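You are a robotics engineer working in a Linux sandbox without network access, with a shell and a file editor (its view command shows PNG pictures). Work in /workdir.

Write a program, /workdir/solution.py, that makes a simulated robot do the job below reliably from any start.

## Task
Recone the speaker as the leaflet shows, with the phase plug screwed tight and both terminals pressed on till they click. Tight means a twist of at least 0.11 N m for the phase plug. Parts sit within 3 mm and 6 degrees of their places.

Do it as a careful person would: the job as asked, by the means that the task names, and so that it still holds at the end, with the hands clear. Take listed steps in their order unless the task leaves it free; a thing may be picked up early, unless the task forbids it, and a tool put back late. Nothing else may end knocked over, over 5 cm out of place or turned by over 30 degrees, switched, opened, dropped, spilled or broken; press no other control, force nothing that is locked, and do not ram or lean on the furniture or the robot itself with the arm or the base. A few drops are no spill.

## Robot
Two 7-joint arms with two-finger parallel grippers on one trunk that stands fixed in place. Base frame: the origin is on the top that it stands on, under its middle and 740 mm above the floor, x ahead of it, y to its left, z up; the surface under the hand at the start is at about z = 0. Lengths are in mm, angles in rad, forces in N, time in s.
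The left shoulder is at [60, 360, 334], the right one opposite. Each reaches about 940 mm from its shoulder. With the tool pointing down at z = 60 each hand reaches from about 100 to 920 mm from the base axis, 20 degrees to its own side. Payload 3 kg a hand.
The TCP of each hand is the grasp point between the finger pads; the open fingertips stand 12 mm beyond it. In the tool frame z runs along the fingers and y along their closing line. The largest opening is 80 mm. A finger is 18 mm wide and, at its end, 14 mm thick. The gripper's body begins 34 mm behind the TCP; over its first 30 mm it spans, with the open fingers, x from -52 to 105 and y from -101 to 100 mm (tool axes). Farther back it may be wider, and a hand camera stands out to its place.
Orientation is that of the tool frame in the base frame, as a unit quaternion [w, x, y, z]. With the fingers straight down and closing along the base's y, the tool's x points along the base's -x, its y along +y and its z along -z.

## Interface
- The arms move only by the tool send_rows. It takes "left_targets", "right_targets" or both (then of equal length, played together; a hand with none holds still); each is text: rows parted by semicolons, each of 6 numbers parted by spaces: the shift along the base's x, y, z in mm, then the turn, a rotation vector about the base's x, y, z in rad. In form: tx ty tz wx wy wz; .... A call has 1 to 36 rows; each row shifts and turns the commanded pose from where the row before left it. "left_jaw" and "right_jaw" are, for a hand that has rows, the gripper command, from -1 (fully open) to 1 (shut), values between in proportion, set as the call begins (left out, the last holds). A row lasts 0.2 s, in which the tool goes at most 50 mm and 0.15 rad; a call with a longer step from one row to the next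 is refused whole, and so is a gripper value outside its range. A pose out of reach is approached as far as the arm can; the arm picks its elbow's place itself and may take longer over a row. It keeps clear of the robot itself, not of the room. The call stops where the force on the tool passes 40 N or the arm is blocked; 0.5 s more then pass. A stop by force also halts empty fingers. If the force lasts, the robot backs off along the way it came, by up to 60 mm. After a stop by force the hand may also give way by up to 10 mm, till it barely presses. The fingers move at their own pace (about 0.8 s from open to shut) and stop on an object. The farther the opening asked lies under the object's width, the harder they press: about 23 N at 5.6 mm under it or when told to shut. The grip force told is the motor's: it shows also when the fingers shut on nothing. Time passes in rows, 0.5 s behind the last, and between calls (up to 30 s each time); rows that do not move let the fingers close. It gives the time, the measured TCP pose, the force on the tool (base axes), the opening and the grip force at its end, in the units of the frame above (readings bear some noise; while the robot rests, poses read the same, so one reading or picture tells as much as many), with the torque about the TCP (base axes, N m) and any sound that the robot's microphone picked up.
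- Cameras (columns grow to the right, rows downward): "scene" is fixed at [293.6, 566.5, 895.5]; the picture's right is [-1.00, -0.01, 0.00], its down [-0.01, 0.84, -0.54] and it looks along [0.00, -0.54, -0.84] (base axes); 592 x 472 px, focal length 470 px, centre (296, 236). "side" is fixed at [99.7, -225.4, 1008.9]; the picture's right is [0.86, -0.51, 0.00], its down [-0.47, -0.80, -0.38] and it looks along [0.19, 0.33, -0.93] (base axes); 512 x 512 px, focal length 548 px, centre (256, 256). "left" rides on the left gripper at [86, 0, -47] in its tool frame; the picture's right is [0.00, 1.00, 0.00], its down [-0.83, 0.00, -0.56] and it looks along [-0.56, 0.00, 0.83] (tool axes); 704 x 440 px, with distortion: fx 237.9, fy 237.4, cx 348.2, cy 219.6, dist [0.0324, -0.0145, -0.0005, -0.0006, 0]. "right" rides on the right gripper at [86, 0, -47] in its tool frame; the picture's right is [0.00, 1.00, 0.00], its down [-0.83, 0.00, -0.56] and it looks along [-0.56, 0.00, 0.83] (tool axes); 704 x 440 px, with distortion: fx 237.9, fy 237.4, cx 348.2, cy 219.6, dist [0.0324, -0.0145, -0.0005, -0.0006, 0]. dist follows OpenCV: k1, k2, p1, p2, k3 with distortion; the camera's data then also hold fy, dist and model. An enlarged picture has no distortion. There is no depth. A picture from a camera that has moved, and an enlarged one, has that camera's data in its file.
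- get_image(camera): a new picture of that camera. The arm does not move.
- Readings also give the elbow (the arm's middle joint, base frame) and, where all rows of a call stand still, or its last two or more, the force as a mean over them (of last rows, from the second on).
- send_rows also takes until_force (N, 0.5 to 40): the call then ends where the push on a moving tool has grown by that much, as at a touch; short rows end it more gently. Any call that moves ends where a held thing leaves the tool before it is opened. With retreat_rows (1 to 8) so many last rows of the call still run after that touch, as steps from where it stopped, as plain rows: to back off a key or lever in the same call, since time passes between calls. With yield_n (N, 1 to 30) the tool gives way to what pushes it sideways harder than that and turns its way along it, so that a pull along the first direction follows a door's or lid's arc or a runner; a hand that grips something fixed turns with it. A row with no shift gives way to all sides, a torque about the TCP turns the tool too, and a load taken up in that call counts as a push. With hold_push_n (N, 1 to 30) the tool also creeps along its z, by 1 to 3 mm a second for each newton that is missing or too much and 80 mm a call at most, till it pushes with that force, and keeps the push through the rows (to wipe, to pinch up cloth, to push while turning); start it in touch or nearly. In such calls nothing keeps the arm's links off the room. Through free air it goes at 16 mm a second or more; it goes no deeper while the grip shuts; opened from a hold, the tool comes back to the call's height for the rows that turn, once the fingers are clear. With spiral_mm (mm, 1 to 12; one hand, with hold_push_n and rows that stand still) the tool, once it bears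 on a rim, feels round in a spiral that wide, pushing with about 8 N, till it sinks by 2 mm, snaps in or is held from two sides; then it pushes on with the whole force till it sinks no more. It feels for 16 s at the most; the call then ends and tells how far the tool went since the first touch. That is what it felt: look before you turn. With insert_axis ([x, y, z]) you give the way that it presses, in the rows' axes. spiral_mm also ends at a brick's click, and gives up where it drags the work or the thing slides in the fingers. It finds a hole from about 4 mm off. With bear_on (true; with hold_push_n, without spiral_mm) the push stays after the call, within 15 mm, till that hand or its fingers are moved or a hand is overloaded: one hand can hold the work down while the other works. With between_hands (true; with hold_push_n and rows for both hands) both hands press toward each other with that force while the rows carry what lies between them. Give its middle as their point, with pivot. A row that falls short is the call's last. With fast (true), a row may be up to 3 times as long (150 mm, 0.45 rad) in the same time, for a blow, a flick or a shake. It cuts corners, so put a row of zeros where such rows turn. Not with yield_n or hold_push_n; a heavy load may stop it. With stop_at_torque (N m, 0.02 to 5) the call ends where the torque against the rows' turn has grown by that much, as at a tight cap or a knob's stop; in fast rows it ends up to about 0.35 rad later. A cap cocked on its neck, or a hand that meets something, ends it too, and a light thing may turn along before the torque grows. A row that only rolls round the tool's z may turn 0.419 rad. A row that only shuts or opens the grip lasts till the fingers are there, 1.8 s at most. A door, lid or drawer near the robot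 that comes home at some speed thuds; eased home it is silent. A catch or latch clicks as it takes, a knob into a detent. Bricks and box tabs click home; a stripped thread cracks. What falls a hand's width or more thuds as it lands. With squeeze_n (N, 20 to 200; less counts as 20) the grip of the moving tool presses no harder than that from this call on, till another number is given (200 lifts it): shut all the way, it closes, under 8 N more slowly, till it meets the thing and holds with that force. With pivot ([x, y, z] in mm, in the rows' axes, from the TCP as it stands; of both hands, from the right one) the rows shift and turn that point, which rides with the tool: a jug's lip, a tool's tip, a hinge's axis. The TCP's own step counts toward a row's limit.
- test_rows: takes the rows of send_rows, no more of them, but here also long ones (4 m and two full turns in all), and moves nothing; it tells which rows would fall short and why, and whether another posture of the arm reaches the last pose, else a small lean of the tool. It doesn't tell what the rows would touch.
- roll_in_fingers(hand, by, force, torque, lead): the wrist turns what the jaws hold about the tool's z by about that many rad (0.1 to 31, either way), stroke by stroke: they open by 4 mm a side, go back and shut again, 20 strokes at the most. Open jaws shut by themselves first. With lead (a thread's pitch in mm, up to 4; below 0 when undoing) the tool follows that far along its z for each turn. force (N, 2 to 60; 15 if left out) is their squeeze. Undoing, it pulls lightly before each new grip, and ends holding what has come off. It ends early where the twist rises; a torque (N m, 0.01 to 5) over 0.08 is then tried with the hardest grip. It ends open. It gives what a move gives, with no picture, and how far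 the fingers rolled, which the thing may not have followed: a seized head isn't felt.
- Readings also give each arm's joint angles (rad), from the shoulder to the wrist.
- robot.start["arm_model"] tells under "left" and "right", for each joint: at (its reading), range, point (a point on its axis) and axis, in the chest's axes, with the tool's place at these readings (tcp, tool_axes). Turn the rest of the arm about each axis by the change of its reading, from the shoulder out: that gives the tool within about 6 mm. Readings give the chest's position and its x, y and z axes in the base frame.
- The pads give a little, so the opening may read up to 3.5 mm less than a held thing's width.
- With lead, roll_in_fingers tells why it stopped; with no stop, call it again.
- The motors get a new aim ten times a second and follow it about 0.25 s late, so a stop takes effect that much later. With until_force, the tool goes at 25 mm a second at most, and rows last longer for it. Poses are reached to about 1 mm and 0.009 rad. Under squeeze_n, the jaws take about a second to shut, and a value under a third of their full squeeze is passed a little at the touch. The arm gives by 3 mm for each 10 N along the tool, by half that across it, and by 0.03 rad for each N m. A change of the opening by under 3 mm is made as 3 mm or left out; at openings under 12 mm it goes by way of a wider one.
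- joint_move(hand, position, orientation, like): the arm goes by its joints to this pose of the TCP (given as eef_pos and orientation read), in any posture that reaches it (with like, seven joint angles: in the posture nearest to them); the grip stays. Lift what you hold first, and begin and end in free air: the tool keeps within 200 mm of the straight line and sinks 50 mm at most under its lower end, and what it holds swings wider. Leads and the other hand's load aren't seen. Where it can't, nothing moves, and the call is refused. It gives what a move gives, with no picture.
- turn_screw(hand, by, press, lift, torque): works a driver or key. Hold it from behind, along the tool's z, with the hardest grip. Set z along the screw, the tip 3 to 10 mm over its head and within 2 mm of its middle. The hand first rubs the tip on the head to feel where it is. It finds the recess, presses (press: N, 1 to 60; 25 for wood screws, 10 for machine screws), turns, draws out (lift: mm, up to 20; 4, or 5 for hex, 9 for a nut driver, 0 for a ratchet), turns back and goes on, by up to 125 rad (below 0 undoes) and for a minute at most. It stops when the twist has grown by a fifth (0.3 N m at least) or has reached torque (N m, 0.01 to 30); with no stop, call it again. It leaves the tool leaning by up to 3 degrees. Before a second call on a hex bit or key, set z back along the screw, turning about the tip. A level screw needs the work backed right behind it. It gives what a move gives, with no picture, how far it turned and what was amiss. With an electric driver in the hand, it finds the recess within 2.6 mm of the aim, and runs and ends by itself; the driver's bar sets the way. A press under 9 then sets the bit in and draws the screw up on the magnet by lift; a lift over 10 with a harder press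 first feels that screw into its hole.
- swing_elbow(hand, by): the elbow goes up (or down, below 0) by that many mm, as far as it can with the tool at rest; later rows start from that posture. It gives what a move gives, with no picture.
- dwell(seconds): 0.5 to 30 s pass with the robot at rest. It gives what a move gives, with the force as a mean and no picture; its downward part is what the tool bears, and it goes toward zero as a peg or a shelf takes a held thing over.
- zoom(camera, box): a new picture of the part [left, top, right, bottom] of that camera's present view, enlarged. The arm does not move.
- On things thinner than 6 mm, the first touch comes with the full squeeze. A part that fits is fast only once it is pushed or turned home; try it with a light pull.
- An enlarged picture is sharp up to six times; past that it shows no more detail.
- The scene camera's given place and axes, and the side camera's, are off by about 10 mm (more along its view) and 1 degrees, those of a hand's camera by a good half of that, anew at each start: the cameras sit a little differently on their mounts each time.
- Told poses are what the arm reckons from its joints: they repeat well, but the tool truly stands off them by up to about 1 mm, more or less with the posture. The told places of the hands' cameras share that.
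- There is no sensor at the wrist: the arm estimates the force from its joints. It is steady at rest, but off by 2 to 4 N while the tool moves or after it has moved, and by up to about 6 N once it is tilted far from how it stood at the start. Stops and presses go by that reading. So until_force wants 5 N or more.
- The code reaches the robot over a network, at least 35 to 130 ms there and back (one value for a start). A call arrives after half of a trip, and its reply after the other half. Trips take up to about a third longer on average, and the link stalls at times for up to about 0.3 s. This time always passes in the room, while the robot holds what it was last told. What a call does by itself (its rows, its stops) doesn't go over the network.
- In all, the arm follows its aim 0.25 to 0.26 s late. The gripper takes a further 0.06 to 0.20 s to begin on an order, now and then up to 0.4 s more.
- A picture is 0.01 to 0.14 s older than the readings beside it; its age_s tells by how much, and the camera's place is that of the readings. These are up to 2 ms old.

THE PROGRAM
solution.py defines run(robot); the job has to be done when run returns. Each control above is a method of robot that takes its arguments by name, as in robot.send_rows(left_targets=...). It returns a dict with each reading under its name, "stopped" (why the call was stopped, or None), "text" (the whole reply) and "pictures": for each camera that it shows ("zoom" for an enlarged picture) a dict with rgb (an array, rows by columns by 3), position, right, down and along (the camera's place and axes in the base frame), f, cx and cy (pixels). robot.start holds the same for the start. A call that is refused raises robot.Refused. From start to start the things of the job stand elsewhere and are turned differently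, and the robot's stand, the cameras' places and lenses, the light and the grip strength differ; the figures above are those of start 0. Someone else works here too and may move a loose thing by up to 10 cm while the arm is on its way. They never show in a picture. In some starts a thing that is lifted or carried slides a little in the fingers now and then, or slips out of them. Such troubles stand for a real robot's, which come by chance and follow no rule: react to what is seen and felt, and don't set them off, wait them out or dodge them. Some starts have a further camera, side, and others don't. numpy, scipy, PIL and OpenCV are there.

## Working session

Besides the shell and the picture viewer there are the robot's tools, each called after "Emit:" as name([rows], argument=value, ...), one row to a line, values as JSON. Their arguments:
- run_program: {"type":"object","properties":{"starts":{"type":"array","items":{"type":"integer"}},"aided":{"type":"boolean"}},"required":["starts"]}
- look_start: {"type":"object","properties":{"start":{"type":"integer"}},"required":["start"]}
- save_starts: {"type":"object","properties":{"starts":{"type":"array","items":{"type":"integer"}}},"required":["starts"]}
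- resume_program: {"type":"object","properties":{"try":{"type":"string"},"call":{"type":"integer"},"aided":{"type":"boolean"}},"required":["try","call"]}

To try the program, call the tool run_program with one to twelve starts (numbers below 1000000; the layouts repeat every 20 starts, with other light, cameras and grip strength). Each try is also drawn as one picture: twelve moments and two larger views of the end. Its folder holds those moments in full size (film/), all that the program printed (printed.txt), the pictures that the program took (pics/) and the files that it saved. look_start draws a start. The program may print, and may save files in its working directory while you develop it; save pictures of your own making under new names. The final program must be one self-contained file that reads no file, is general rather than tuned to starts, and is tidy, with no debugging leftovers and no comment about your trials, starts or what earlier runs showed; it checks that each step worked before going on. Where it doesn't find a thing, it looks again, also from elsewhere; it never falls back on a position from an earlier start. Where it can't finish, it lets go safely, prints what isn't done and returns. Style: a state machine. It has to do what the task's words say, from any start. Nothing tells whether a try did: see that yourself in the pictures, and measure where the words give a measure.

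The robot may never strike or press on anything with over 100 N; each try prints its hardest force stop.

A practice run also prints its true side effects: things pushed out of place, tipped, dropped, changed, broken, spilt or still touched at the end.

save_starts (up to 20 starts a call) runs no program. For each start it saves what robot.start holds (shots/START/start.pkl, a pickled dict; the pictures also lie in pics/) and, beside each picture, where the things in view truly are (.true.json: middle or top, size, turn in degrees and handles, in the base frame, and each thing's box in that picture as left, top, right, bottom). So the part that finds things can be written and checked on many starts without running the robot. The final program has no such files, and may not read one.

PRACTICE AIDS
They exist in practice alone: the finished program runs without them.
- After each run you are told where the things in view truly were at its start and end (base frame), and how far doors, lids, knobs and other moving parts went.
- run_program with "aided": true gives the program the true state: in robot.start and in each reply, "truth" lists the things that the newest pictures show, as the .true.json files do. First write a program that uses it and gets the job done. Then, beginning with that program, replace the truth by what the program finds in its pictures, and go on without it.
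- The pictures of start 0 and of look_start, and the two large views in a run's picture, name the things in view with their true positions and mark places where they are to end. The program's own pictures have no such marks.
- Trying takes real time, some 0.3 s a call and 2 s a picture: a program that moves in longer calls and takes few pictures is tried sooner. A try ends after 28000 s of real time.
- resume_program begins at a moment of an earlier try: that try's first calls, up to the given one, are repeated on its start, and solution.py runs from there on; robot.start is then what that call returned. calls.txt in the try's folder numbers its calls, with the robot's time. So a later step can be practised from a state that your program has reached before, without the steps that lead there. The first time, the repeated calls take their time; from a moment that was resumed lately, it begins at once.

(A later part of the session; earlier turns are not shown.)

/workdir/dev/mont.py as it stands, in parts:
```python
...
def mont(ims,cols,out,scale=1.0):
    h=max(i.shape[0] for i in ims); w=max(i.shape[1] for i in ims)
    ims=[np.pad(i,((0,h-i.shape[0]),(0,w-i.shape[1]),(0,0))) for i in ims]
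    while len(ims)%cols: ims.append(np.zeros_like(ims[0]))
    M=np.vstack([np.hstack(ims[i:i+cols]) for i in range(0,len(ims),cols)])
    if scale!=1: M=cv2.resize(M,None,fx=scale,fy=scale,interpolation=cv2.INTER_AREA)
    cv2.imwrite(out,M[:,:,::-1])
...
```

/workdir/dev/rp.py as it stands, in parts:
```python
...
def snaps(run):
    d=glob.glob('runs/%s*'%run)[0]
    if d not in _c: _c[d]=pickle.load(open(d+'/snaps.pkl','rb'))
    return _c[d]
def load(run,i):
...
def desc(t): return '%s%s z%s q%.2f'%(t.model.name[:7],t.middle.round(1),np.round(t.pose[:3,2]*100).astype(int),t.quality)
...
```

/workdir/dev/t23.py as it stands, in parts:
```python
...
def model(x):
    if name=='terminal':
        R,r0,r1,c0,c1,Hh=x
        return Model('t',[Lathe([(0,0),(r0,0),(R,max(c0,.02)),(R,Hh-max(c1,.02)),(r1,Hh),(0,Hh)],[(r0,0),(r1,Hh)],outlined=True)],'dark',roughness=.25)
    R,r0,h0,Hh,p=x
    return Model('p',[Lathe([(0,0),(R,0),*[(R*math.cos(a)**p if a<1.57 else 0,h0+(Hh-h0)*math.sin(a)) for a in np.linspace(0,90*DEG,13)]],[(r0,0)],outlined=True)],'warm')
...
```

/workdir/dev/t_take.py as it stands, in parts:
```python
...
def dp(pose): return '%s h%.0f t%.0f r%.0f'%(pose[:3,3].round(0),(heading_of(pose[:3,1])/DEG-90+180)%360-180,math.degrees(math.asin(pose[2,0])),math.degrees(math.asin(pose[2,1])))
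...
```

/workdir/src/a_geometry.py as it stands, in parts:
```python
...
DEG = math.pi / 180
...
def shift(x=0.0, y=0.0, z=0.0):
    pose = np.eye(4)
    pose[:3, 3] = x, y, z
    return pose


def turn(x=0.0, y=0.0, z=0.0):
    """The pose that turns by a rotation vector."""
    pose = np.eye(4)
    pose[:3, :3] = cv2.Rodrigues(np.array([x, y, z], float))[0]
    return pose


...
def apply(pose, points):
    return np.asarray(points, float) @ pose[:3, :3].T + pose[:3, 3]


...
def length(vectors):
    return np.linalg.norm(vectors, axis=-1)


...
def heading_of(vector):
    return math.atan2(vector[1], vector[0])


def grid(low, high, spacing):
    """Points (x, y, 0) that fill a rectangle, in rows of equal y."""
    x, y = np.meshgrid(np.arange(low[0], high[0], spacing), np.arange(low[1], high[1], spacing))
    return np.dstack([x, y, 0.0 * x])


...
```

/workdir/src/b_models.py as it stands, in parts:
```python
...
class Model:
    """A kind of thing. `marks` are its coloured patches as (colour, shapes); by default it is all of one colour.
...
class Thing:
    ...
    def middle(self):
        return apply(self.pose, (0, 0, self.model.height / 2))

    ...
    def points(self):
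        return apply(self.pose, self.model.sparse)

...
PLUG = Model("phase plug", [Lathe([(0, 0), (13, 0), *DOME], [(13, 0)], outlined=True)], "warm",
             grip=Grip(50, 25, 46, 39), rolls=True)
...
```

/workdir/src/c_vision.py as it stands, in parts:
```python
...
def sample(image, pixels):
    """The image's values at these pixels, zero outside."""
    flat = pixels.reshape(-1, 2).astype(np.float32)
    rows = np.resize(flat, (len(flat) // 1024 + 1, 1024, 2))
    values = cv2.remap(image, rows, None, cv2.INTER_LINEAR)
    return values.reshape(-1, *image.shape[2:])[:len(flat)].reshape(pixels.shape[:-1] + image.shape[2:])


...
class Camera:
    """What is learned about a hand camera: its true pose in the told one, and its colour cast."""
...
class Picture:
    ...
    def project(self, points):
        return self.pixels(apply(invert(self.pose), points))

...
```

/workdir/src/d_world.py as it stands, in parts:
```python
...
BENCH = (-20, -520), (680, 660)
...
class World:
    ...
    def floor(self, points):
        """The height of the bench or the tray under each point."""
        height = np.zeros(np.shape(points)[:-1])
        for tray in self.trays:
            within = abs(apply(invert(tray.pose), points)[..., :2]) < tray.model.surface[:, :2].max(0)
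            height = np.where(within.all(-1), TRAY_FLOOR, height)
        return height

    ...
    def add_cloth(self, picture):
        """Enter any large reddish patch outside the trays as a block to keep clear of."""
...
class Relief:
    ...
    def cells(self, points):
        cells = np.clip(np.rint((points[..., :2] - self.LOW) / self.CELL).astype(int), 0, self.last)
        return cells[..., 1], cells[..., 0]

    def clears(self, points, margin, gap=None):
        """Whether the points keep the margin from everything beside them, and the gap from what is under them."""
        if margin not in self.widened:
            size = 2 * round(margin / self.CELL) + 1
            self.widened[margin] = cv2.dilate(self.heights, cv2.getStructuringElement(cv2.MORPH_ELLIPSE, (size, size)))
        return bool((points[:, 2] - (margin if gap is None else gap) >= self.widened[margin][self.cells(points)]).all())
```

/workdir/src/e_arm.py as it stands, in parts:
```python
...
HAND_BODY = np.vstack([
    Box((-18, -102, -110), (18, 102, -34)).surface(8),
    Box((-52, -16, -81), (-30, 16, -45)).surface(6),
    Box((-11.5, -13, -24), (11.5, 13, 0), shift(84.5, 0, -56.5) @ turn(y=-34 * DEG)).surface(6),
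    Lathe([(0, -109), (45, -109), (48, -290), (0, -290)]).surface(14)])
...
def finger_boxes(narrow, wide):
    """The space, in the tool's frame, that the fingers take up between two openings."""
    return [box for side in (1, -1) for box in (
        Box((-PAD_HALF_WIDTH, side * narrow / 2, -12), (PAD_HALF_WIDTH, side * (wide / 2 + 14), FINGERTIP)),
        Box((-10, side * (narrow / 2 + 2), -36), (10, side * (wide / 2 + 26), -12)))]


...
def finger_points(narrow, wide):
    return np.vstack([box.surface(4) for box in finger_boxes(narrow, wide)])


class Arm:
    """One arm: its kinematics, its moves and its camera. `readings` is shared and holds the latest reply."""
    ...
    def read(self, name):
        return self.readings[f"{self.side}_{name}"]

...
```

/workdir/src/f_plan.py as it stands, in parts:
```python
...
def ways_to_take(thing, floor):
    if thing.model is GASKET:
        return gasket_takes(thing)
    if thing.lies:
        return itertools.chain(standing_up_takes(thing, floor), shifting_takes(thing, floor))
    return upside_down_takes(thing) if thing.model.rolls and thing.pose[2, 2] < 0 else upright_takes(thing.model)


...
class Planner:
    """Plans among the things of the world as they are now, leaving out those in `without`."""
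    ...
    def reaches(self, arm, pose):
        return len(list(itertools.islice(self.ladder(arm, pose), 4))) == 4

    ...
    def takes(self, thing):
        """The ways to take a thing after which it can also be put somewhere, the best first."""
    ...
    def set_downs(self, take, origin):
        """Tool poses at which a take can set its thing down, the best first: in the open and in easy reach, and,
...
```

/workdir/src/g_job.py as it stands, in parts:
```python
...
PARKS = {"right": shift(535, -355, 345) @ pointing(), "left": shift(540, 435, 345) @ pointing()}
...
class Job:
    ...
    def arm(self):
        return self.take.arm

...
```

View /workdir/v/m.png

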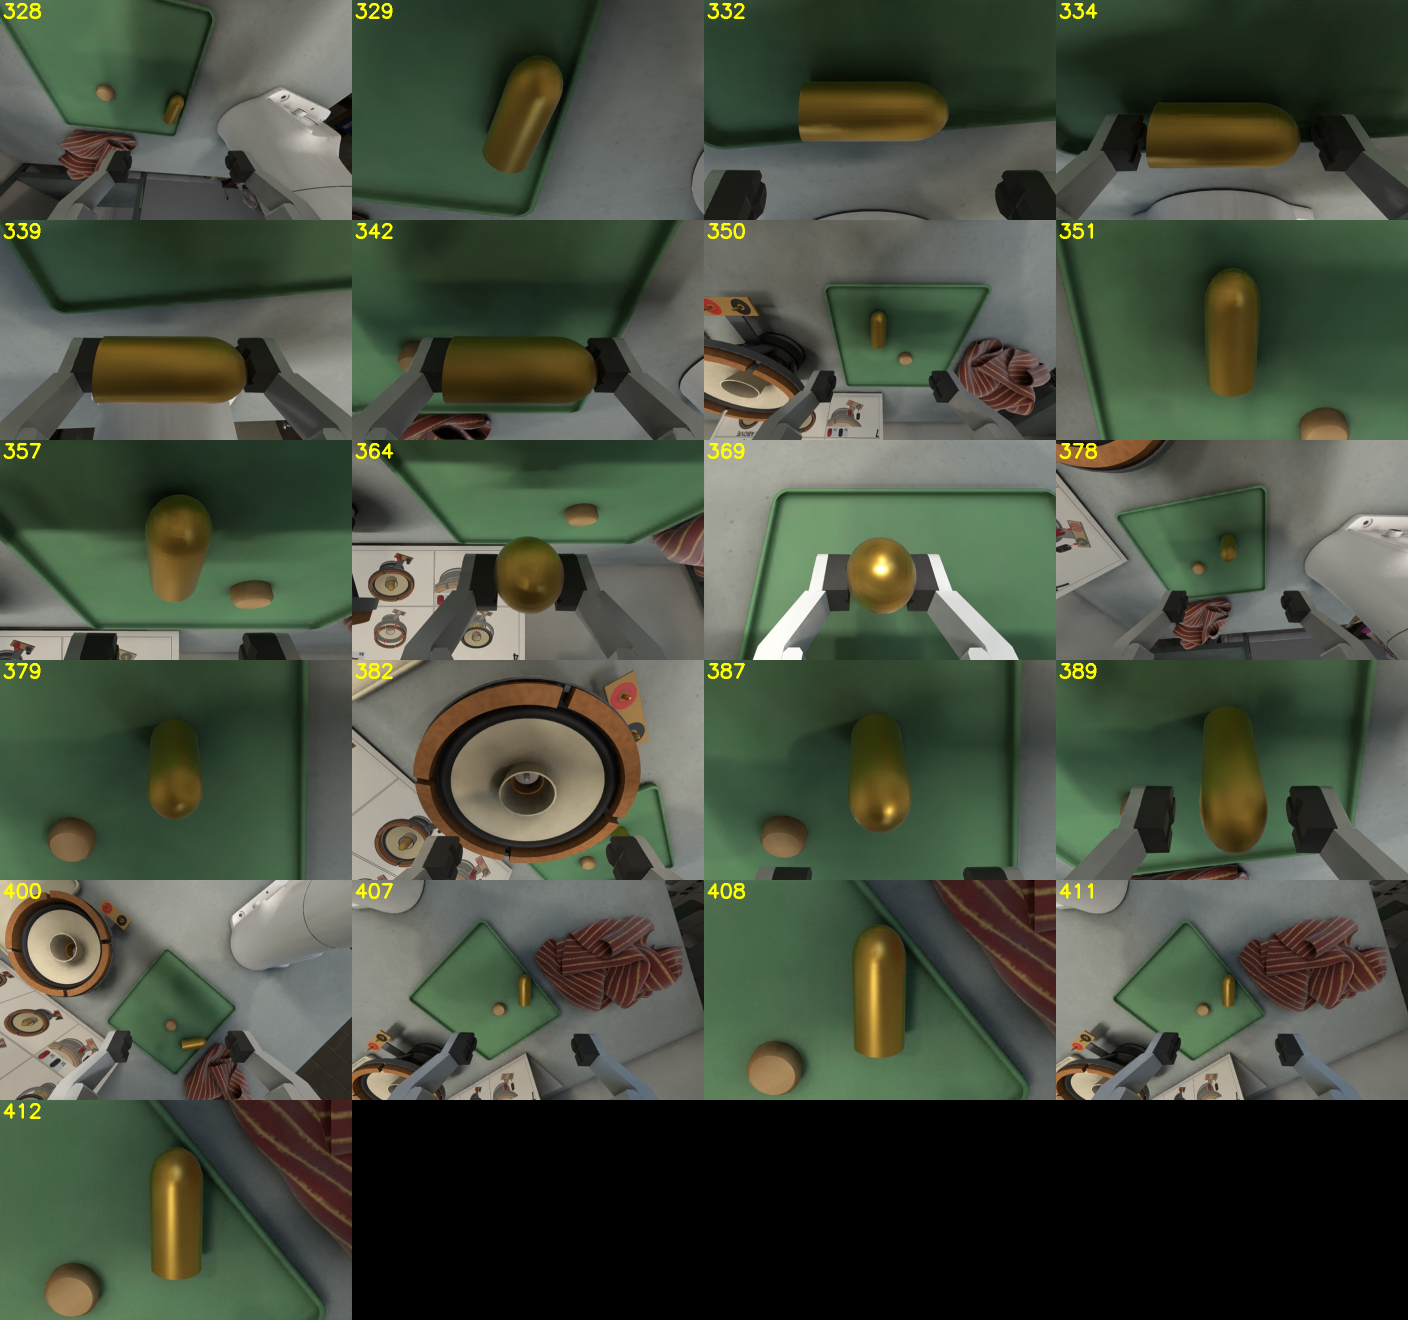

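```bash
cd /workdir && cat dev/t_take.py | head -30; grep -n "pic\|INSPECT" runs/035_start708/dev.log | awk '/INSPECT.*plug/{getline; print; getline; print}'; cat src/d_world.py
```

```text
exec(open('dev/rp.py').read().split("if __name__")[0])
st=pickle.load(open('shots/12/start.pkl','rb'))
arms=[Arm(None,x,st,PARKS[x]) for x in('right','left')]
def dp(pose): return '%s h%.0f t%.0f r%.0f'%(pose[:3,3].round(0),(heading_of(pose[:3,1])/DEG-90+180)%360-180,math.degrees(math.asin(pose[2,0])),math.degrees(math.asin(pose[2,1])))
def last_inspect(run,near):
    S=snaps(run); I=[i for i,s in enumerate(S) if s['state']=='inspect' and any(t[4] and length(Thing(MODELS[t[0]],t[1]).middle-near)<12 for t in s['things'])]
    return load(run,I[-1])
if __name__=='__main__':
  for run,near in (('029_start305',(355,108,81)),('029_start303',(357,29,75)),('029_start303',(387,-96,13)),('029_start301',(407,-50,21))):
    pic,w,part,s=last_inspect(run,near); print(run,desc(part)); pl=Planner(arms,w,part)
    for way in upright_takes(part):
        pose=part.pose@way.hold
        f=[]
        for up in (0,3):
            p=pose@shift(z=-up)
            F,Bd=apply(p,finger_points(way.width,way.width+5)),apply(p,HAND_BODY)
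            pl.relief.clears(F,1.5,1); pl.relief.clears(Bd,3)
            f.append((round((F[:,2]-pl.relief.widened[1.5][pl.relief.cells(F)]).min(),1),round((Bd[:,2]-pl.relief.widened[3][pl.relief.cells(Bd)]).min(),1)))
        if f[1][0]>-4 and f[1][1]>0: print('  ','STX'[way.purpose],dp(pose),np.array(f).tolist(),[pl.reaches(a,pose) for a in arms])
234:    pic 74 r (250.7 289.4 143.5 h100 t-6)
235:    pic 75 r (250.7 289.4 143.5 h100 t-6)
251:    pic 80 r (271.1 269.5 127.0 h-0 t2)
252:    pic 81 r (271.1 269.5 127.0 h-0 t2)
268:    pic 86 r (166.2 131.4 141.9 h79 t2)
269:    pic 87 r (166.2 131.4 141.9 h79 t2)


# ---------------------------------------------------------------------------------------------
# What is known of the bench
# ---------------------------------------------------------------------------------------------

BENCH = (-20, -520), (680, 660)
PERCHES = [np.eye(4), *(shift(z=0.8) @ turn(x=end * 1.7 * DEG, y=6 * DEG) for end in (1, -1))]


class World:
    def __init__(self):
        self.things = list(FIXTURES)
        self.seated, self.first_seen = {}, {}

    def all(self, model):
        return [thing for thing in self.things if thing.model is model]

    def loose(self, model):
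        return [thing for thing in self.all(model) if thing not in self.seated.values()]

    def others(self, *things):
        return [thing for thing in self.things if thing not in things]

    def forget(self, thing):
        self.things = self.others(thing)

    @property
    def trays(self):
        return [thing for thing in self.things if thing.model in TRAYS]

    @property
    def speaker(self):
        """The basket and the parts that are seated in it."""
        return [*self.all(BASKET), *self.seated.values()]

    @property
    def open_seats(self):
        """The empty seats of the first step that is not done."""
        empty = ([seat for seat in step if seat not in self.seated] for step in STEPS)
        return next(filter(None, empty), [])

    @property
    def missing(self):
        """The models of which that step needs more than have been found."""
        needed = Counter(seat.model for seat in self.open_seats)
        return [model for model in needed if len(self.loose(model)) < needed[model]]

    def place(self, seat):
        """Where a part is to end. The spider and the cone are centred on the coil as it stands."""
        pose = self.speaker[0].pose @ seat.pose
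        if seat.model in (SPIDER, CONE):
            pose[:2, 3] = self.all(COIL)[0].pose[:2, 3]
        return pose

    def lies_on_speaker(self, thing):
        return thing.middle[2] > 40 and length((thing.middle - self.speaker[0].middle)[:2]) < BASKET.radius

    def floor(self, points):
        """The height of the bench or the tray under each point."""
        height = np.zeros(np.shape(points)[:-1])
        for tray in self.trays:
            within = abs(apply(invert(tray.pose), points)[..., :2]) < tray.model.surface[:, :2].max(0)
            height = np.where(within.all(-1), TRAY_FLOOR, height)
        return height

    def search(self, picture, models, others, area=BENCH):
        """The things of these models, apart from the others, that the picture shows resting in the area."""
        def is_free(thing, taken):
            return thing.model in TRAYS or not any(thing.overlaps(t) for t in taken if t.model not in TRAYS)

        found = []
        for model in models:
            places = grid(*area, model.margin)
            places[..., 2] = self.floor(places) * (model not in TRAYS)
            for poses in propose(picture, model, places):
                guesses = (Thing(model, pose) for pose in itertools.islice(poses, 40))
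                for guess in itertools.islice((t for t in guesses if is_free(t, others)), 5 + model.stock):
                    found.append(refined(picture, guess, others, 12 if model is BASKET else 1.5 * model.margin))
        chosen = []
        for thing in sorted(found, key=lambda t: -t.quality):
            if thing.quality > SEEN_WELL and is_free(thing, others + chosen):
                chosen.append(thing)
        return chosen

    def update(self, picture, models):
        """Follow the loose things that the picture should show, and look for those that are missing."""
        missed = []
        for thing in (thing for model in models for thing in self.loose(model)):
            others = self.others(thing)
            if picture.shows(thing.points, others).mean() > 0.6:
                trial = refined(picture, thing, others, 5)
                if trial.quality > max(SEEN_WELL, 0.7 * thing.quality):
                    thing.become(trial)
                else:
                    missed.append(thing)
        wanted = [m for m in models if len(self.all(m)) < m.stock or any(thing.model is m for thing in missed)]
        for new in self.search(picture, wanted, self.others(*missed)):
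            stale = [thing for thing in missed if thing.model is new.model]
            if len(self.all(new.model)) < new.model.stock and not any(map(new.overlaps, stale)):
                self.things.append(new)
                self.first_seen.setdefault(new.model, new.pose)
            elif stale:
                thing = min(stale, key=lambda t: length(t.middle - new.middle))
                thing.become(new)
                missed.remove(thing)

    def complete(self, picture, models):
        """Look for those of the models that have not been found yet."""
        for model in models:
            if not self.all(model):
                self.update(picture, [model])

    def settled(self, thing):
        """The thing as it would rest on the bench or in a tray, in the way that is nearest to how it is."""
        axis = thing.pose[:3, 2]
        level = axis * ((1, 1, 0) if thing.lies else (0, 0, 1))
        thing = thing.nudged([0, 0, 0, *rotation_between(axis, level)])
        return Thing(thing.model, raised(thing.pose, self.floor(thing.middle) - thing.points[:, 2].min()))

    def sits(self, picture, part, seat):
        """Find a part's pose near its seat, and tell whether it sits there rather than being perched on something."""
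        def fitted(pose, reach, slack, handicap):
            trial = Thing(part.model, pose)
            fit([picture], [trial], self.others(part), reach, slack)
            return trial.quality - handicap, trial

        place = self.place(seat)
        trials = [fitted(place, 3, [2, 2, 0.3, 0, 0, 0.03], 0), fitted(place, 6, [3, 3, 4, 0.08, 0.08, 0.08], 0.12)]
        trials += [fitted(place @ perch, 3, [2, 2, 1, 0.04, 0.06, 0.03], 0.1) for perch in PERCHES]
        part.become(best_of(trials))
        off_by = length(part.middle - Thing(part.model, place).middle)
        turned_by = length(difference(place, part.pose)[3:]) if part.model.yaws else lean(place, part.pose)
        return part.quality > SEEN_WELL and off_by < 2.5 and turned_by < 3 * DEG

    def is_propped(self, thing):
        """Whether the thing leans or lies on something other than the bench or a tray."""
        rest = self.settled(thing)
        return lean(thing.pose, rest.pose) > 5 * DEG or thing.middle[2] > rest.middle[2] + 6

    def pin_down(self, picture, thing):
        """Find how a thing rests from a close picture, and tell whether it is there. It may lean on something."""
        others = self.others(thing)
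        found = self.search(picture, [thing.model], others, (thing.middle - 40, thing.middle + 40))[:1]
        leaning = [refined(picture, guess, others, 6, leaning=True) for guess in (thing, *found)]
        level = found + [refined(picture, self.settled(guess), others, 3) for guess in (thing, *leaning)]
        trials = [(trial.quality, trial) for trial in level]
        trials += [(trial.quality - (0.12 if self.is_propped(trial) else 0.25), trial) for trial in leaning]
        trials = [(score, trial) for score, trial in trials if trial.quality > SEEN_WELL]
        if trials:
            thing.become(right_way_round(picture, best_of(trials), others) if thing.model.rolls else best_of(trials))
        return bool(trials)

    def hunt(self, pictures, model, spot):
        """Enter a part that several pictures show near a spot, at any height and leaning any way."""
        def likeliest(guesses, count):
            guesses = sorted(guesses, key=lambda guess: -coverage(pictures, guess))
            return list(itertools.islice((t for t in guesses if not any(map(t.meets, self.all(model)))), count))

        guesses = []
        for picture, height in itertools.product(pictures, range(0, 110, 12)):
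            for poses in propose(picture, model, grid(spot - 140, spot + 140, model.margin) + (0, 0, height)):
                for pose, tip in itertools.product(itertools.islice(poses, 3 + 2 * model.stock), (0, 45, -45, 90, -90)):
                    guesses.append(Thing(model, pose).nudged([0, 0, 0, *pose[:3, 1] * tip * DEG]))
        guesses = likeliest([on_its_colour(pictures, guess) for guess in likeliest(guesses, 40)], 15)
        for guess in guesses:
            fit(pictures, [guess], self.things, 5, [4, 4, 4, 0.15, 0.15, 0.15])
            guess.quality = np.mean([refined(picture, guess, self.things, 2).quality for picture in pictures])
        seen = [t for t in likeliest(guesses, 15) if t.quality > SEEN_WELL and t.points[:, 2].min() > -4]
        self.things += sorted(seen, key=lambda guess: -guess.quality)[:1]

    def follow_speaker(self, picture):
        """Correct the speaker's pose from a picture, looking for it anew if need be, and tell whether it is seen.

        It is fitted as one body first, and then piece by piece, since the parts have some play in the basket.
        """
        speaker, before = self.speaker, self.speaker[0].pose

        def whole(pose, reach, handicap):
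            trial = [Thing(thing.model, pose @ invert(before) @ thing.pose) for thing in speaker]
            slack = [reach, reach, 0.3, 0, 0, reach / 200]
            return fit([picture], trial, self.others(*speaker), reach, slack) - handicap, trial

        def alone(thing, pose):
            trial = Thing(thing.model, pose)
            fit([picture], [trial], self.others(thing), 3, [1.2, 1.2, 0.3, 0, 0, 0.006])
            return trial.quality, trial

        trials = [whole(before, 3, 0), whole(before, 14, 0.05)]
        if all(score < SEEN_WELL for score, _ in trials):
            trials += [whole(basket.pose, 3, 0.05) for basket in self.search(picture, [BASKET], [])]
        if all(score < SEEN_FAINTLY for score, _ in trials):
            return False
        for thing, trial in zip(speaker, best_of(trials)):
            thing.become(trial)
        for thing in speaker:
            is_basket = thing.model is BASKET
            best = best_of([alone(thing, pose) for pose in [thing.pose] + [before] * is_basket])
            if best.quality > (SEEN_WELL / 2 if is_basket else SEEN_WELL):
                thing.become(best)
        return True

    def follow_board(self, picture):
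        """Correct the speaker's pose by its terminal board alone, and tell whether that is seen."""
        board = Thing(BOARD, self.speaker[0].pose @ BOARD_AT)
        before = board.pose
        seen = fit([picture], [board], self.others(self.speaker[0]), 3, [3, 3, 0.3, 0, 0, 0.01]) > 1.5 * SEEN_WELL
        for thing in self.speaker if seen else ():
            thing.pose = board.pose @ invert(before) @ thing.pose
        return seen

    def follow_seat(self, picture, seat):
        """Correct the speaker's pose by what shows a seat best, and tell whether that is seen."""
        if seat.model in (BLACK, RED):
            return self.follow_board(picture) or self.follow_speaker(picture) and self.follow_board(picture)
        return self.follow_speaker(picture)

    def follow_trays(self, picture):
        """Correct the poses of the trays in the picture. They are nearly square, so both ways round are tried."""
        self.complete(picture, TRAYS)
        for tray in self.trays:
            others = self.others(tray)
            trials = (refined(picture, tray.nudged([0, 0, 0, 0, 0, way]), others, 6) for way in (0, 90 * DEG))
            best = max(trials, key=lambda trial: trial.quality)
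            if best.quality > SEEN_WELL and picture.shows(tray.points, others).mean() > 0.5:
                tray.become(best)

    def add_cloth(self, picture):
        """Enter any large reddish patch outside the trays as a block to keep clear of."""
        places = grid(*BENCH, 4) + (0, 0, 30)
        mask = (sample(picture.redness, picture.project(places)) > 0.25) & (self.floor(places) == 0)
        points = places[cv2.morphologyEx(mask.astype(np.uint8), cv2.MORPH_OPEN, np.ones((11, 11), np.uint8)) > 0]
        if len(points):
            low, high = points.min(0), points.max(0)
            half = (high - low) / 2 + 10
            block = Box((-half[0], -half[1], 0), (half[0], half[1], 70), drawn=False)
            self.things.append(Thing(Model("cloth", [block]), shift(*(low + high)[:2] / 2)))


class Relief:
    """The height of everything on the bench, as a map; the edge of the map stands for the room's walls."""
    CELL, LOW, HIGH = 1.5, np.array([-250, -515]), np.array([672, 590])

    def __init__(self, world, *without):
        self.heights = world.floor(grid(self.LOW, self.HIGH, self.CELL)).astype(np.float32)
        self.heights[[0, -1]] = self.heights[:, [0, -1]] = np.inf
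        self.last = np.array(self.heights.shape[::-1]) - 1
        self.widened = {}
        for thing in world.others(*without):
            points = apply(thing.pose, thing.model.surface)
            np.maximum.at(self.heights, self.cells(points), points[:, 2].astype(np.float32))

    def cells(self, points):
        cells = np.clip(np.rint((points[..., :2] - self.LOW) / self.CELL).astype(int), 0, self.last)
        return cells[..., 1], cells[..., 0]

    def clears(self, points, margin, gap=None):
        """Whether the points keep the margin from everything beside them, and the gap from what is under them."""
        if margin not in self.widened:
            size = 2 * round(margin / self.CELL) + 1
            self.widened[margin] = cv2.dilate(self.heights, cv2.getStructuringElement(cv2.MORPH_ELLIPSE, (size, size)))
        return bool((points[:, 2] - (margin if gap is None else gap) >= self.widened[margin][self.cells(points)]).all())
```

```bash
cd /workdir && cat > dev/t708.py <<'E'
exec(open("dev/t_take.py").read().split("\nif __name__")[0])
pic,w,part,s=load('035_start708',75)
for t in w.things: print(t.model.name,t.middle.round(0), t.points.min(0).round(0), t.points.max(0).round(0))
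st=pickle.load(open('shots/8/start.pkl','rb'))
arms=[Arm(None,x,st,PARKS[x]) for x in('right','left')]
import json
j=json.load(open('runs/034_start708/pics/408_zoom.json')); up=-np.array(j['down']); up[2]=0; up/=length(up); print(up)
part.pose=shift(364,403,18)@turn(z=heading_of(up))@turn(y=90*DEG)@shift(z=-PLUG.height/2)
print(desc(part))
pl=Planner(arms,w,part)
rows=[]
for way in ways_to_take(part,w.floor(part.middle)):
    pose=part.pose@way.hold
    F,Bd=apply(pose,finger_points(way.width,way.width+5)),apply(pose,HAND_BODY)
    pl.relief.clears(F,1.5,1); pl.relief.clears(Bd,3)
    f=((F[:,2]-pl.relief.widened[1.5][pl.relief.cells(F)]).min()-1,(Bd[:,2]-pl.relief.widened[3][pl.relief.cells(Bd)]).min()-3)
    rows.append((min(f),f,way,pose))
for m,f,way,pose in sorted(rows,key=lambda r:-r[0])[:14]:
    print('STX'[way.purpose],dp(pose),round(way.width),np.round(f,1),[pl.reaches(a,pose) for a in arms],[next(pl.set_downs(replace(way,arm=a),part.middle),None) is not None for a in arms if way.purpose])
print([('STX'[k.purpose],k.arm.side,dp(part.pose@k.hold)) for k in itertools.islice(pl.takes(part),3)])
E
python3 dev/t708.py; grep -n "HAND_BODY\b" -A6 src/b_models.py | head -40
```

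```text
mast [  0.   0. 350.] [-60. -44.   0.] [ 45.  45. 700.]
arm base [ 60. 360. 210.] [-95. 265.   0.] [135. 455. 420.]
arm base [  60. -360.  210.] [ -95. -455.    0.] [ 135. -265.  420.]
basket [357.  64.  43.] [234. -27.   0.] [448. 155.  86.]
leaflet [517.  81. 132.] [ 517. -130.   -2.] [711. 291. 264.]
cream tray [ 350. -193.    7.] [ 215. -329.   -0.] [485. -58.  13.]
green tray [343. 309.   6.] [218. 189.  -0.] [468. 429.  13.]
cloth [420. 540.  35.] [320. 455.   0.] [520. 625.  66.]
spider [358.  64.  50.] [312.  18.  45.] [404. 110.  56.]
cone [357.  64.  71.] [273. -20.  57.] [441. 148.  86.]
voice coil [358.  65.  37.] [341.  48.  12.] [374.  81.  62.]
phase plug [242. 337.  18.] [228. 306.   5.] [259. 370.  30.]
gasket [439.  63.  88.] [413.   4.  82.] [444. 123.  94.]
red terminal [ 158. -181.    8.] [ 147. -191.   -0.] [ 170. -171.   16.]
black terminal [-6. 65. 10.] [-14.  58.  -0.] [ 2. 73. 20.]
gasket [358. 146.  88.] [298. 120.  82.] [417. 151.  94.]
gasket [357. -18.  88.] [298. -23.  82.] [417.   8.  94.]
gasket [275.  64.  88.] [270.   5.  82.] [301. 124.  94.]
peg [367. 326.  11.] [355. 314.   5.] [379. 338.  17.]
[-0.77  0.64  0.  ]
phase p[364. 403.  18.] z[-77  64   0] q0.85
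X [366. 399.  30.] h-62 t48 r-0 32 [ 9.3 13.5] [False, True] [True, True]
X [366. 399.  30.] h118 t-30 r0 32 [ 9.3 18.5] [True, False] [True, True]
X [366. 399.  30.] h-62 t35 r-0 32 [ 9.3 29.3] [True, True] [True, True]
X [364. 403.  30.] h-62 t35 r-0 32 [ 7.6 29.3] [True, True] [True, True]
X [366. 399.  30.] h-62 t20 r-0 32 [ 7.5 35.9] [False, True] [True, True]
X [366. 399.  30.] h118 t-20 r0 32 [ 7.5 36.5] [True, False] [True, True]
X [364. 403.  30.] h118 t-30 r0 32 [ 6.8 18.5] [True, False] [True, True]
X [364. 403.  30.] h-62 t48 r-0 32 [ 6.7 13.5] [False, True] [True, True]
X [362. 407.  30.] h-62 t35 r-0 32 [ 4.  29.3] [True, True] [True, True]
X [367. 407.  30.] h-130 t48 r0 63 [ 1.9 13.5] [False, False] [True, True]
X [364. 403.  30.] h-130 t20 r0 63 [ 1.4 35.9] [True, False] [True, True]
X [361. 399.  30.] h-130 t20 r0 63 [ 1.4 35.9] [True, False] [True, True]
X [364. 403.  30.] h-130 t48 r0 63 [ 1.4 13.5] [False, False] [True, True]
X [361. 399.  30.] h-130 t48 r0 63 [ 1.4 13.5] [False, False] [True, True]
[('X', 'right', '[364. 403.  30.] h50 t-30 r-0'), ('X', 'right', '[361. 399.  30.] h50 t-20 r-0'), ('X', 'right', '[361. 399.  30.] h50 t-30 r-0')]
```

```bash
cd /workdir && for n in 400 407 408 411 412 415 416 420 421 424 425 428 429 445 446; do echo -n "$n "; cat runs/034_start708/pics/${n}_zoom.json | cut -c1-170; echo; done; cat src/e_arm.py
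```

```text
400 {"position": [271.9, 256.2, 295.0], "right": [-0.6425, 0.7663, 0.0001], "down": [0.7634, 0.6401, 0.0871], "along": [0.0668, 0.056, -0.9962], "f": 220.3, "cx": 342.9, "cy"

407 {"position": [304.1, 452.9, 233.8], "right": [0.6424, 0.7664, -0.0004], "down": [0.7204, -0.6037, 0.3414], "along": [0.2614, -0.2197, -0.9399], "f": 220.3, "cx": 342.9, "

408 {"position": [304.6, 453.0, 233.5], "right": [0.6424, 0.7663, -0.0004], "down": [0.7203, -0.6037, 0.3418], "along": [0.2616, -0.2198, -0.9398], "f": 909.4, "cx": 342.9, "

411 {"position": [302.9, 453.6, 233.3], "right": [0.6422, 0.7665, -0.0007], "down": [0.7206, -0.6035, 0.3414], "along": [0.2613, -0.2197, -0.9399], "f": 220.3, "cx": 342.9, "

412 {"position": [302.9, 453.6, 233.2], "right": [0.6422, 0.7665, -0.0006], "down": [0.7206, -0.6034, 0.3415], "along": [0.2614, -0.2197, -0.9399], "f": 905.5, "cx": 342.9, "

415 {"position": [303.1, 454.8, 233.2], "right": [0.6421, 0.7666, -0.0012], "down": [0.7209, -0.6032, 0.3412], "along": [0.2608, -0.2199, -0.9399], "f": 220.3, "cx": 342.9, "

416 {"position": [303.1, 454.8, 233.2], "right": [0.6421, 0.7666, -0.0011], "down": [0.7208, -0.6033, 0.3413], "along": [0.2609, -0.2199, -0.9399], "f": 905.5, "cx": 346.8, "

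420 {"position": [303.0, 454.8, 233.1], "right": [0.6421, 0.7666, -0.0013], "down": [0.7209, -0.6032, 0.3412], "along": [0.2607, -0.22, -0.94], "f": 220.3, "cx": 342.9, "cy":

421 {"position": [303.0, 454.7, 233.1], "right": [0.6421, 0.7667, -0.0012], "down": [0.7209, -0.6032, 0.3413], "along": [0.2609, -0.22, -0.9399], "f": 904.5, "cx": 344.9, "cy

424 {"position": [303.0, 454.7, 233.1], "right": [0.642, 0.7667, -0.0014], "down": [0.721, -0.6031, 0.3412], "along": [0.2608, -0.22, -0.9399], "f": 220.3, "cx": 342.9, "cy":

425 {"position": [303.0, 454.7, 233.1], "right": [0.642, 0.7667, -0.0013], "down": [0.7209, -0.6031, 0.3413], "along": [0.2608, -0.22, -0.9399], "f": 905.5, "cx": 346.8, "cy"

428 {"position": [303.0, 454.4, 234.0], "right": [0.642, 0.7667, -0.0012], "down": [0.721, -0.6031, 0.3413], "along": [0.261, -0.22, -0.94], "f": 220.3, "cx": 342.9, "cy": 21

429 {"position": [303.0, 454.4, 234.0], "right": [0.642, 0.7667, -0.0012], "down": [0.7209, -0.603, 0.3414], "along": [0.2611, -0.22, -0.9399], "f": 913.4, "cx": 344.8, "cy":

445 {"position": [303.8, 454.7, 233.4], "right": [0.6417, 0.767, -0.0017], "down": [0.7213, -0.6027, 0.3413], "along": [0.2607, -0.2203, -0.9399], "f": 220.3, "cx": 342.9, "c

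446 {"position": [303.8, 454.7, 233.4], "right": [0.6416, 0.767, -0.0017], "down": [0.7212, -0.6026, 0.3414], "along": [0.2608, -0.2203, -0.9399], "f": 905.5, "cx": 344.9, "c



# ---------------------------------------------------------------------------------------------
# The arms
# ---------------------------------------------------------------------------------------------

MOST_ROWS = 36
SHOULDER_TWISTS = {"right": 0.0, "left": 0.8}
FINGERTIP, PAD_HALF_WIDTH = 12.0, 9.0
HAND_BODY = np.vstack([
    Box((-18, -102, -110), (18, 102, -34)).surface(8),
    Box((-52, -16, -81), (-30, 16, -45)).surface(6),
    Box((-11.5, -13, -24), (11.5, 13, 0), shift(84.5, 0, -56.5) @ turn(y=-34 * DEG)).surface(6),
    Lathe([(0, -109), (45, -109), (48, -290), (0, -290)]).surface(14)])
HAND_CORE = [(0, 71, -52), (0, -71, -52), (67, 0, -60), (0, 45, -10), (0, -45, -10), (0, 0, -120), (0, 0, -210)]
MAST_CORE = np.linspace((-30, 0, 0), (-30, 0, 700), 30)
BALL = np.array([ray / length(ray) for ray in np.array(list(itertools.product((-1, 0, 1), repeat=3))) if ray.any()])


def finger_boxes(narrow, wide):
    """The space, in the tool's frame, that the fingers take up between two openings."""
    return [box for side in (1, -1) for box in (
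        Box((-PAD_HALF_WIDTH, side * narrow / 2, -12), (PAD_HALF_WIDTH, side * (wide / 2 + 14), FINGERTIP)),
        Box((-10, side * (narrow / 2 + 2), -36), (10, side * (wide / 2 + 26), -12)))]


@cache
def finger_points(narrow, wide):
    return np.vstack([box.surface(4) for box in finger_boxes(narrow, wide)])


class Arm:
    """One arm: its kinematics, its moves and its camera. `readings` is shared and holds the latest reply."""

    def __init__(self, robot, side, readings, park):
        self.robot, self.side, self.readings, self.park = robot, side, readings, park
        model = readings["arm_model"][side]
        chest = shift(*readings["chest position"])
        self.zero, self.limits = np.array(model["at"]), np.array(model["range"]) + (0.08, -0.08)
        self.pivots, self.axes = apply(chest, model["point"]), np.array(model["axis"], float)
        self.axes /= length(self.axes)[:, None]
        self.tool = chest @ shift(*model["tcp"])
        self.tool[:3, :3] = np.transpose(model["tool_axes"])
        self.shoulder = self.pivots[0]
        self.aim, self.clicked = self.pose, False
        self.camera = Camera()
        self.lens = readings["pictures"][side]
        self.eye = invert(self.pose) @ camera_pose(self.lens)

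    def read(self, name):
        return self.readings[f"{self.side}_{name}"]

    @property
    def pose(self):
        return shift(*self.read("eef_pos")) @ from_quaternion(*self.read("orientation"))

    @property
    def joints(self):
        return np.array(self.read("joint angles"), float)

    @property
    def parked(self):
        return length((self.pose - self.park)[:3, 3]) < 10

    def distance_to(self, point):
        return length((point - self.shoulder)[..., :2])

    def chain(self, joints):
        """The tool's pose, and a point and the direction of each joint's axis."""
        pose, pivots, axes = np.eye(4), [], []
        for pivot, axis, angle in zip(self.pivots, self.axes, joints - self.zero):
            pivots.append(apply(pose, pivot))
            axes.append(pose[:3, :3] @ axis)
            pose = pose @ turn(*axis * angle)
            pose[:3, 3] = pivots[-1] - pose[:3, :3] @ pivot
        return pose @ self.tool, np.array(pivots), np.array(axes)

    def solve(self, pose, joints=None):
        """Joint angles for a pose, with the elbow up and as little twisted as may be; None if out of reach."""
        if joints is None:
            sign, bearing = np.sign(self.axes[0, 2]), heading_of(pose[:3, 3] - self.shoulder)
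            roll, middle = sign * (bearing - heading_of(pose[:3, 1]) + 90 * DEG), self.limits[6].mean()
            roll = middle + math.remainder(roll - middle, 2 * math.pi)
            joints = np.array([sign * bearing, 0.4, 0, 2.2, 0, 1.3, roll])
        weights = np.array([1, 1, 0.2, 1, 1, 1, 1])
        for _ in range(25):
            tool, pivots, axes = self.chain(joints)
            error = difference(tool, pose) / (300, 300, 300, 1, 1, 1)
            if abs(error).max() < 1e-3:
                return joints
            slopes = np.c_[np.cross(axes, tool[:3, 3] - pivots) / 300, axes].T * weights
            step = weights * (slopes.T @ np.linalg.solve(slopes @ slopes.T + 1e-3 * np.eye(6), error))
            joints = np.clip(joints + step / max(1, abs(step).max() / 0.5), *self.limits.T)
        return None

    def links(self, joints):
        """Points on the elbow, the forearm and the wrist."""
        _, pivots, axes = self.chain(joints)
        elbow, wrist = pivots[3], pivots[5]
        centres = [elbow + side * 55 * axes[3] for side in (1, -1)]
        centres += [elbow + share * (wrist - elbow) + side * 65 * axes[5]
                    for share in (0.5, 0.75, 1) for side in (1, 0, -1)]
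        return (np.array(centres)[:, None] + 58 * BALL).reshape(-1, 3)

    def gap_to_robot(self, joints):
        """The room that the hand and the wrist have to spare from the mast and from the other arm's shoulder."""
        tool, pivots, _ = self.chain(joints)
        core = np.vstack([apply(tool, HAND_CORE), pivots[5]])[:, None]
        other = self.shoulder * (1, -1, 1)
        posts = np.vstack([np.linspace(other * (1, 1, 0), other, 12),
                           np.linspace(other - (0, 75, 0), other + (0, 75, 0), 7)])
        return min(length(core - posts).min() - 132, length(core - MAST_CORE).min() - 78)

    def call(self, control, **arguments):
        reply = getattr(self.robot, control)(**arguments)
        self.readings.update(reply)
        self.clicked |= "heard: snap" in reply["text"]
        return reply

    def steps(self, poses, pace, turn_pace=0.13):
        """Rows that lead from the commanded pose through the poses, `pace` mm a row at the most."""
        rows = []
        for step in map(difference, [self.aim, *poses], poses):
            count = int(max(length(step[:3]) / pace, length(step[3:]) / turn_pace)) + 1
            rows += [step / count] * count
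        return rows

    def targets(self, rows):
        return {f"{self.side}_targets": "; ".join(" ".join(f"{value:.5f}" for value in row) for row in rows)}

    def can_follow(self, legs):
        """Whether the robot finds the way through these lists of poses in reach and clear of itself."""
        poses = [pose for leg in legs for pose in leg[::-(len(leg) // 24 + 1)][::-1]]
        rows = self.steps(poses, math.inf, math.inf)
        try:
            return "every row is in reach" in self.robot.test_rows(**self.targets(rows))["text"]
        except self.robot.Refused:
            return False

    def move(self, *poses, pace=40, **options):
        """Go through the poses, and tell whether the tool got to the last one unhindered."""
        goal, rows = poses[-1], self.steps(poses, pace)
        way = (goal - self.aim)[:3, 3]
        for first in range(0, len(rows), MOST_ROWS):
            reply = self.call("send_rows", **self.targets(rows[first:first + MOST_ROWS]), **options)
            if "as much as was asked" in reply["text"]:
                self.aim = shift(*way * ((self.pose - goal)[:3, 3] @ way) / (way @ way)) @ goal
                return False
            if reply["stopped"]:
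                break
        arrived = not reply["stopped"] and length((self.pose - goal)[:3, 3]) < 12
        self.aim = goal if arrived else self.pose
        return arrived

    def rise(self, height, **options):
        return self.move(raised(self.aim, height), **options)

    def steer(self, goal, pace=4):
        """Make the short move that takes the measured pose, and not just the commanded one, to the goal."""
        return self.move(goal @ invert(self.pose) @ self.aim, pace=pace, until_force=8)

    def unwind(self):
        """Go to the parking pose by the joints, in a plain posture with the shoulder's housing turned away."""
        like = self.solve(self.park) + SHOULDER_TWISTS[self.side] * np.array([1, 0, -1, 0, 0, 0, 0])
        try:
            self.call("joint_move", hand=self.side, position=self.park[:3, 3].tolist(),
                      orientation=to_quaternion(self.park), like=like.tolist())
        except self.robot.Refused:
            pass
        self.aim = self.pose

    def grip(self, opening):
        if abs(opening - self.read("opening")) > 2:
            self.call("send_rows", **self.targets([np.zeros(6)]), **{f"{self.side}_jaw": 1 - opening / 40})

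    def look(self, point=None, size=None):
        """A picture that is `size` high at the point, or else of the camera's whole view."""
        frame = np.array(np.shape(self.lens["rgb"])[1::-1])
        centre = half = frame / 2
        if point is not None:
            seen = apply(invert(self.pose @ self.eye @ self.camera.mount), point)
            scale = self.lens["f"] / max(seen[2], 1)
            half = half * np.clip(size * scale / frame[1], 1 / 6, 1)
            centre = np.clip(seen[:2] * scale + (self.lens["cx"], self.lens["cy"]), half, frame - half)
        reply = self.call("zoom", camera=self.side, box=np.r_[centre - half, centre + half].astype(int).tolist())
        opening = self.read("opening")
        fingers = Thing(Model("fingers", finger_boxes(opening - 1, opening + 3)), self.pose)
        return Picture(reply["pictures"]["zoom"], self.camera, fingers)
```

```bash
cd /workdir && cat > dev/t708b.py <<'E'
exec(open("dev/t708.py").read().split("pl=Planner")[0].replace("for t in w.things: print","for t in []: print"))
S=snaps('035_start708')
files=sorted(glob.glob('runs/034_start708/pics/*zoom.json'))
mount=[s for s in S if s['side']=='left'][-1]
def real(f):
    j=json.load(open(f)); j['rgb']=cv2.imread(f.replace('json','png'))[:,:,::-1].copy()
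    return Picture(j,Camera(mount['mount'].copy(),mount['cast'],True),Thing(Model('fingers',finger_boxes(79,83)),shift(0,0,2000)))
whole=[f for f in files if json.load(open(f))['f']<230][:3]; print(whole)
p=real(whole[1]); w.things=[t for t in w.things if t.model.name!='cloth']; w.add_cloth(p); c=w.things[-1]; print(c.model.name,c.points.min(0),c.points.max(0))
pl=Planner(arms,w,part)
print([('STX'[k.purpose],k.arm.side,dp(part.pose@k.hold)) for k in itertools.islice(pl.takes(part),3)])
places = grid(*BENCH, 4) + (0, 0, 30)
red=sample(p.redness, p.project(places)); mask=(red>0.25)&(w.floor(places)==0)
m2=cv2.morphologyEx(mask.astype(np.uint8), cv2.MORPH_OPEN, np.ones((11, 11), np.uint8))
im=np.dstack([mask*255,m2*255,m2*0]).astype(np.uint8)
mont([p.rgb.astype(np.uint8),cv2.resize(im,None,fx=1.5,fy=1.5)],2,'v/m.png')
E
python3 dev/t708b.py
```

```text
[-0.77  0.64  0.  ]
phase p[364. 403.  18.] z[-77  64   0] q0.85
['runs/034_start708/pics/008_zoom.json', 'runs/034_start708/pics/038_zoom.json', 'runs/034_start708/pics/068_zoom.json']
cloth [330. 434.   0.] [514.   650.    59.57]
[]
```

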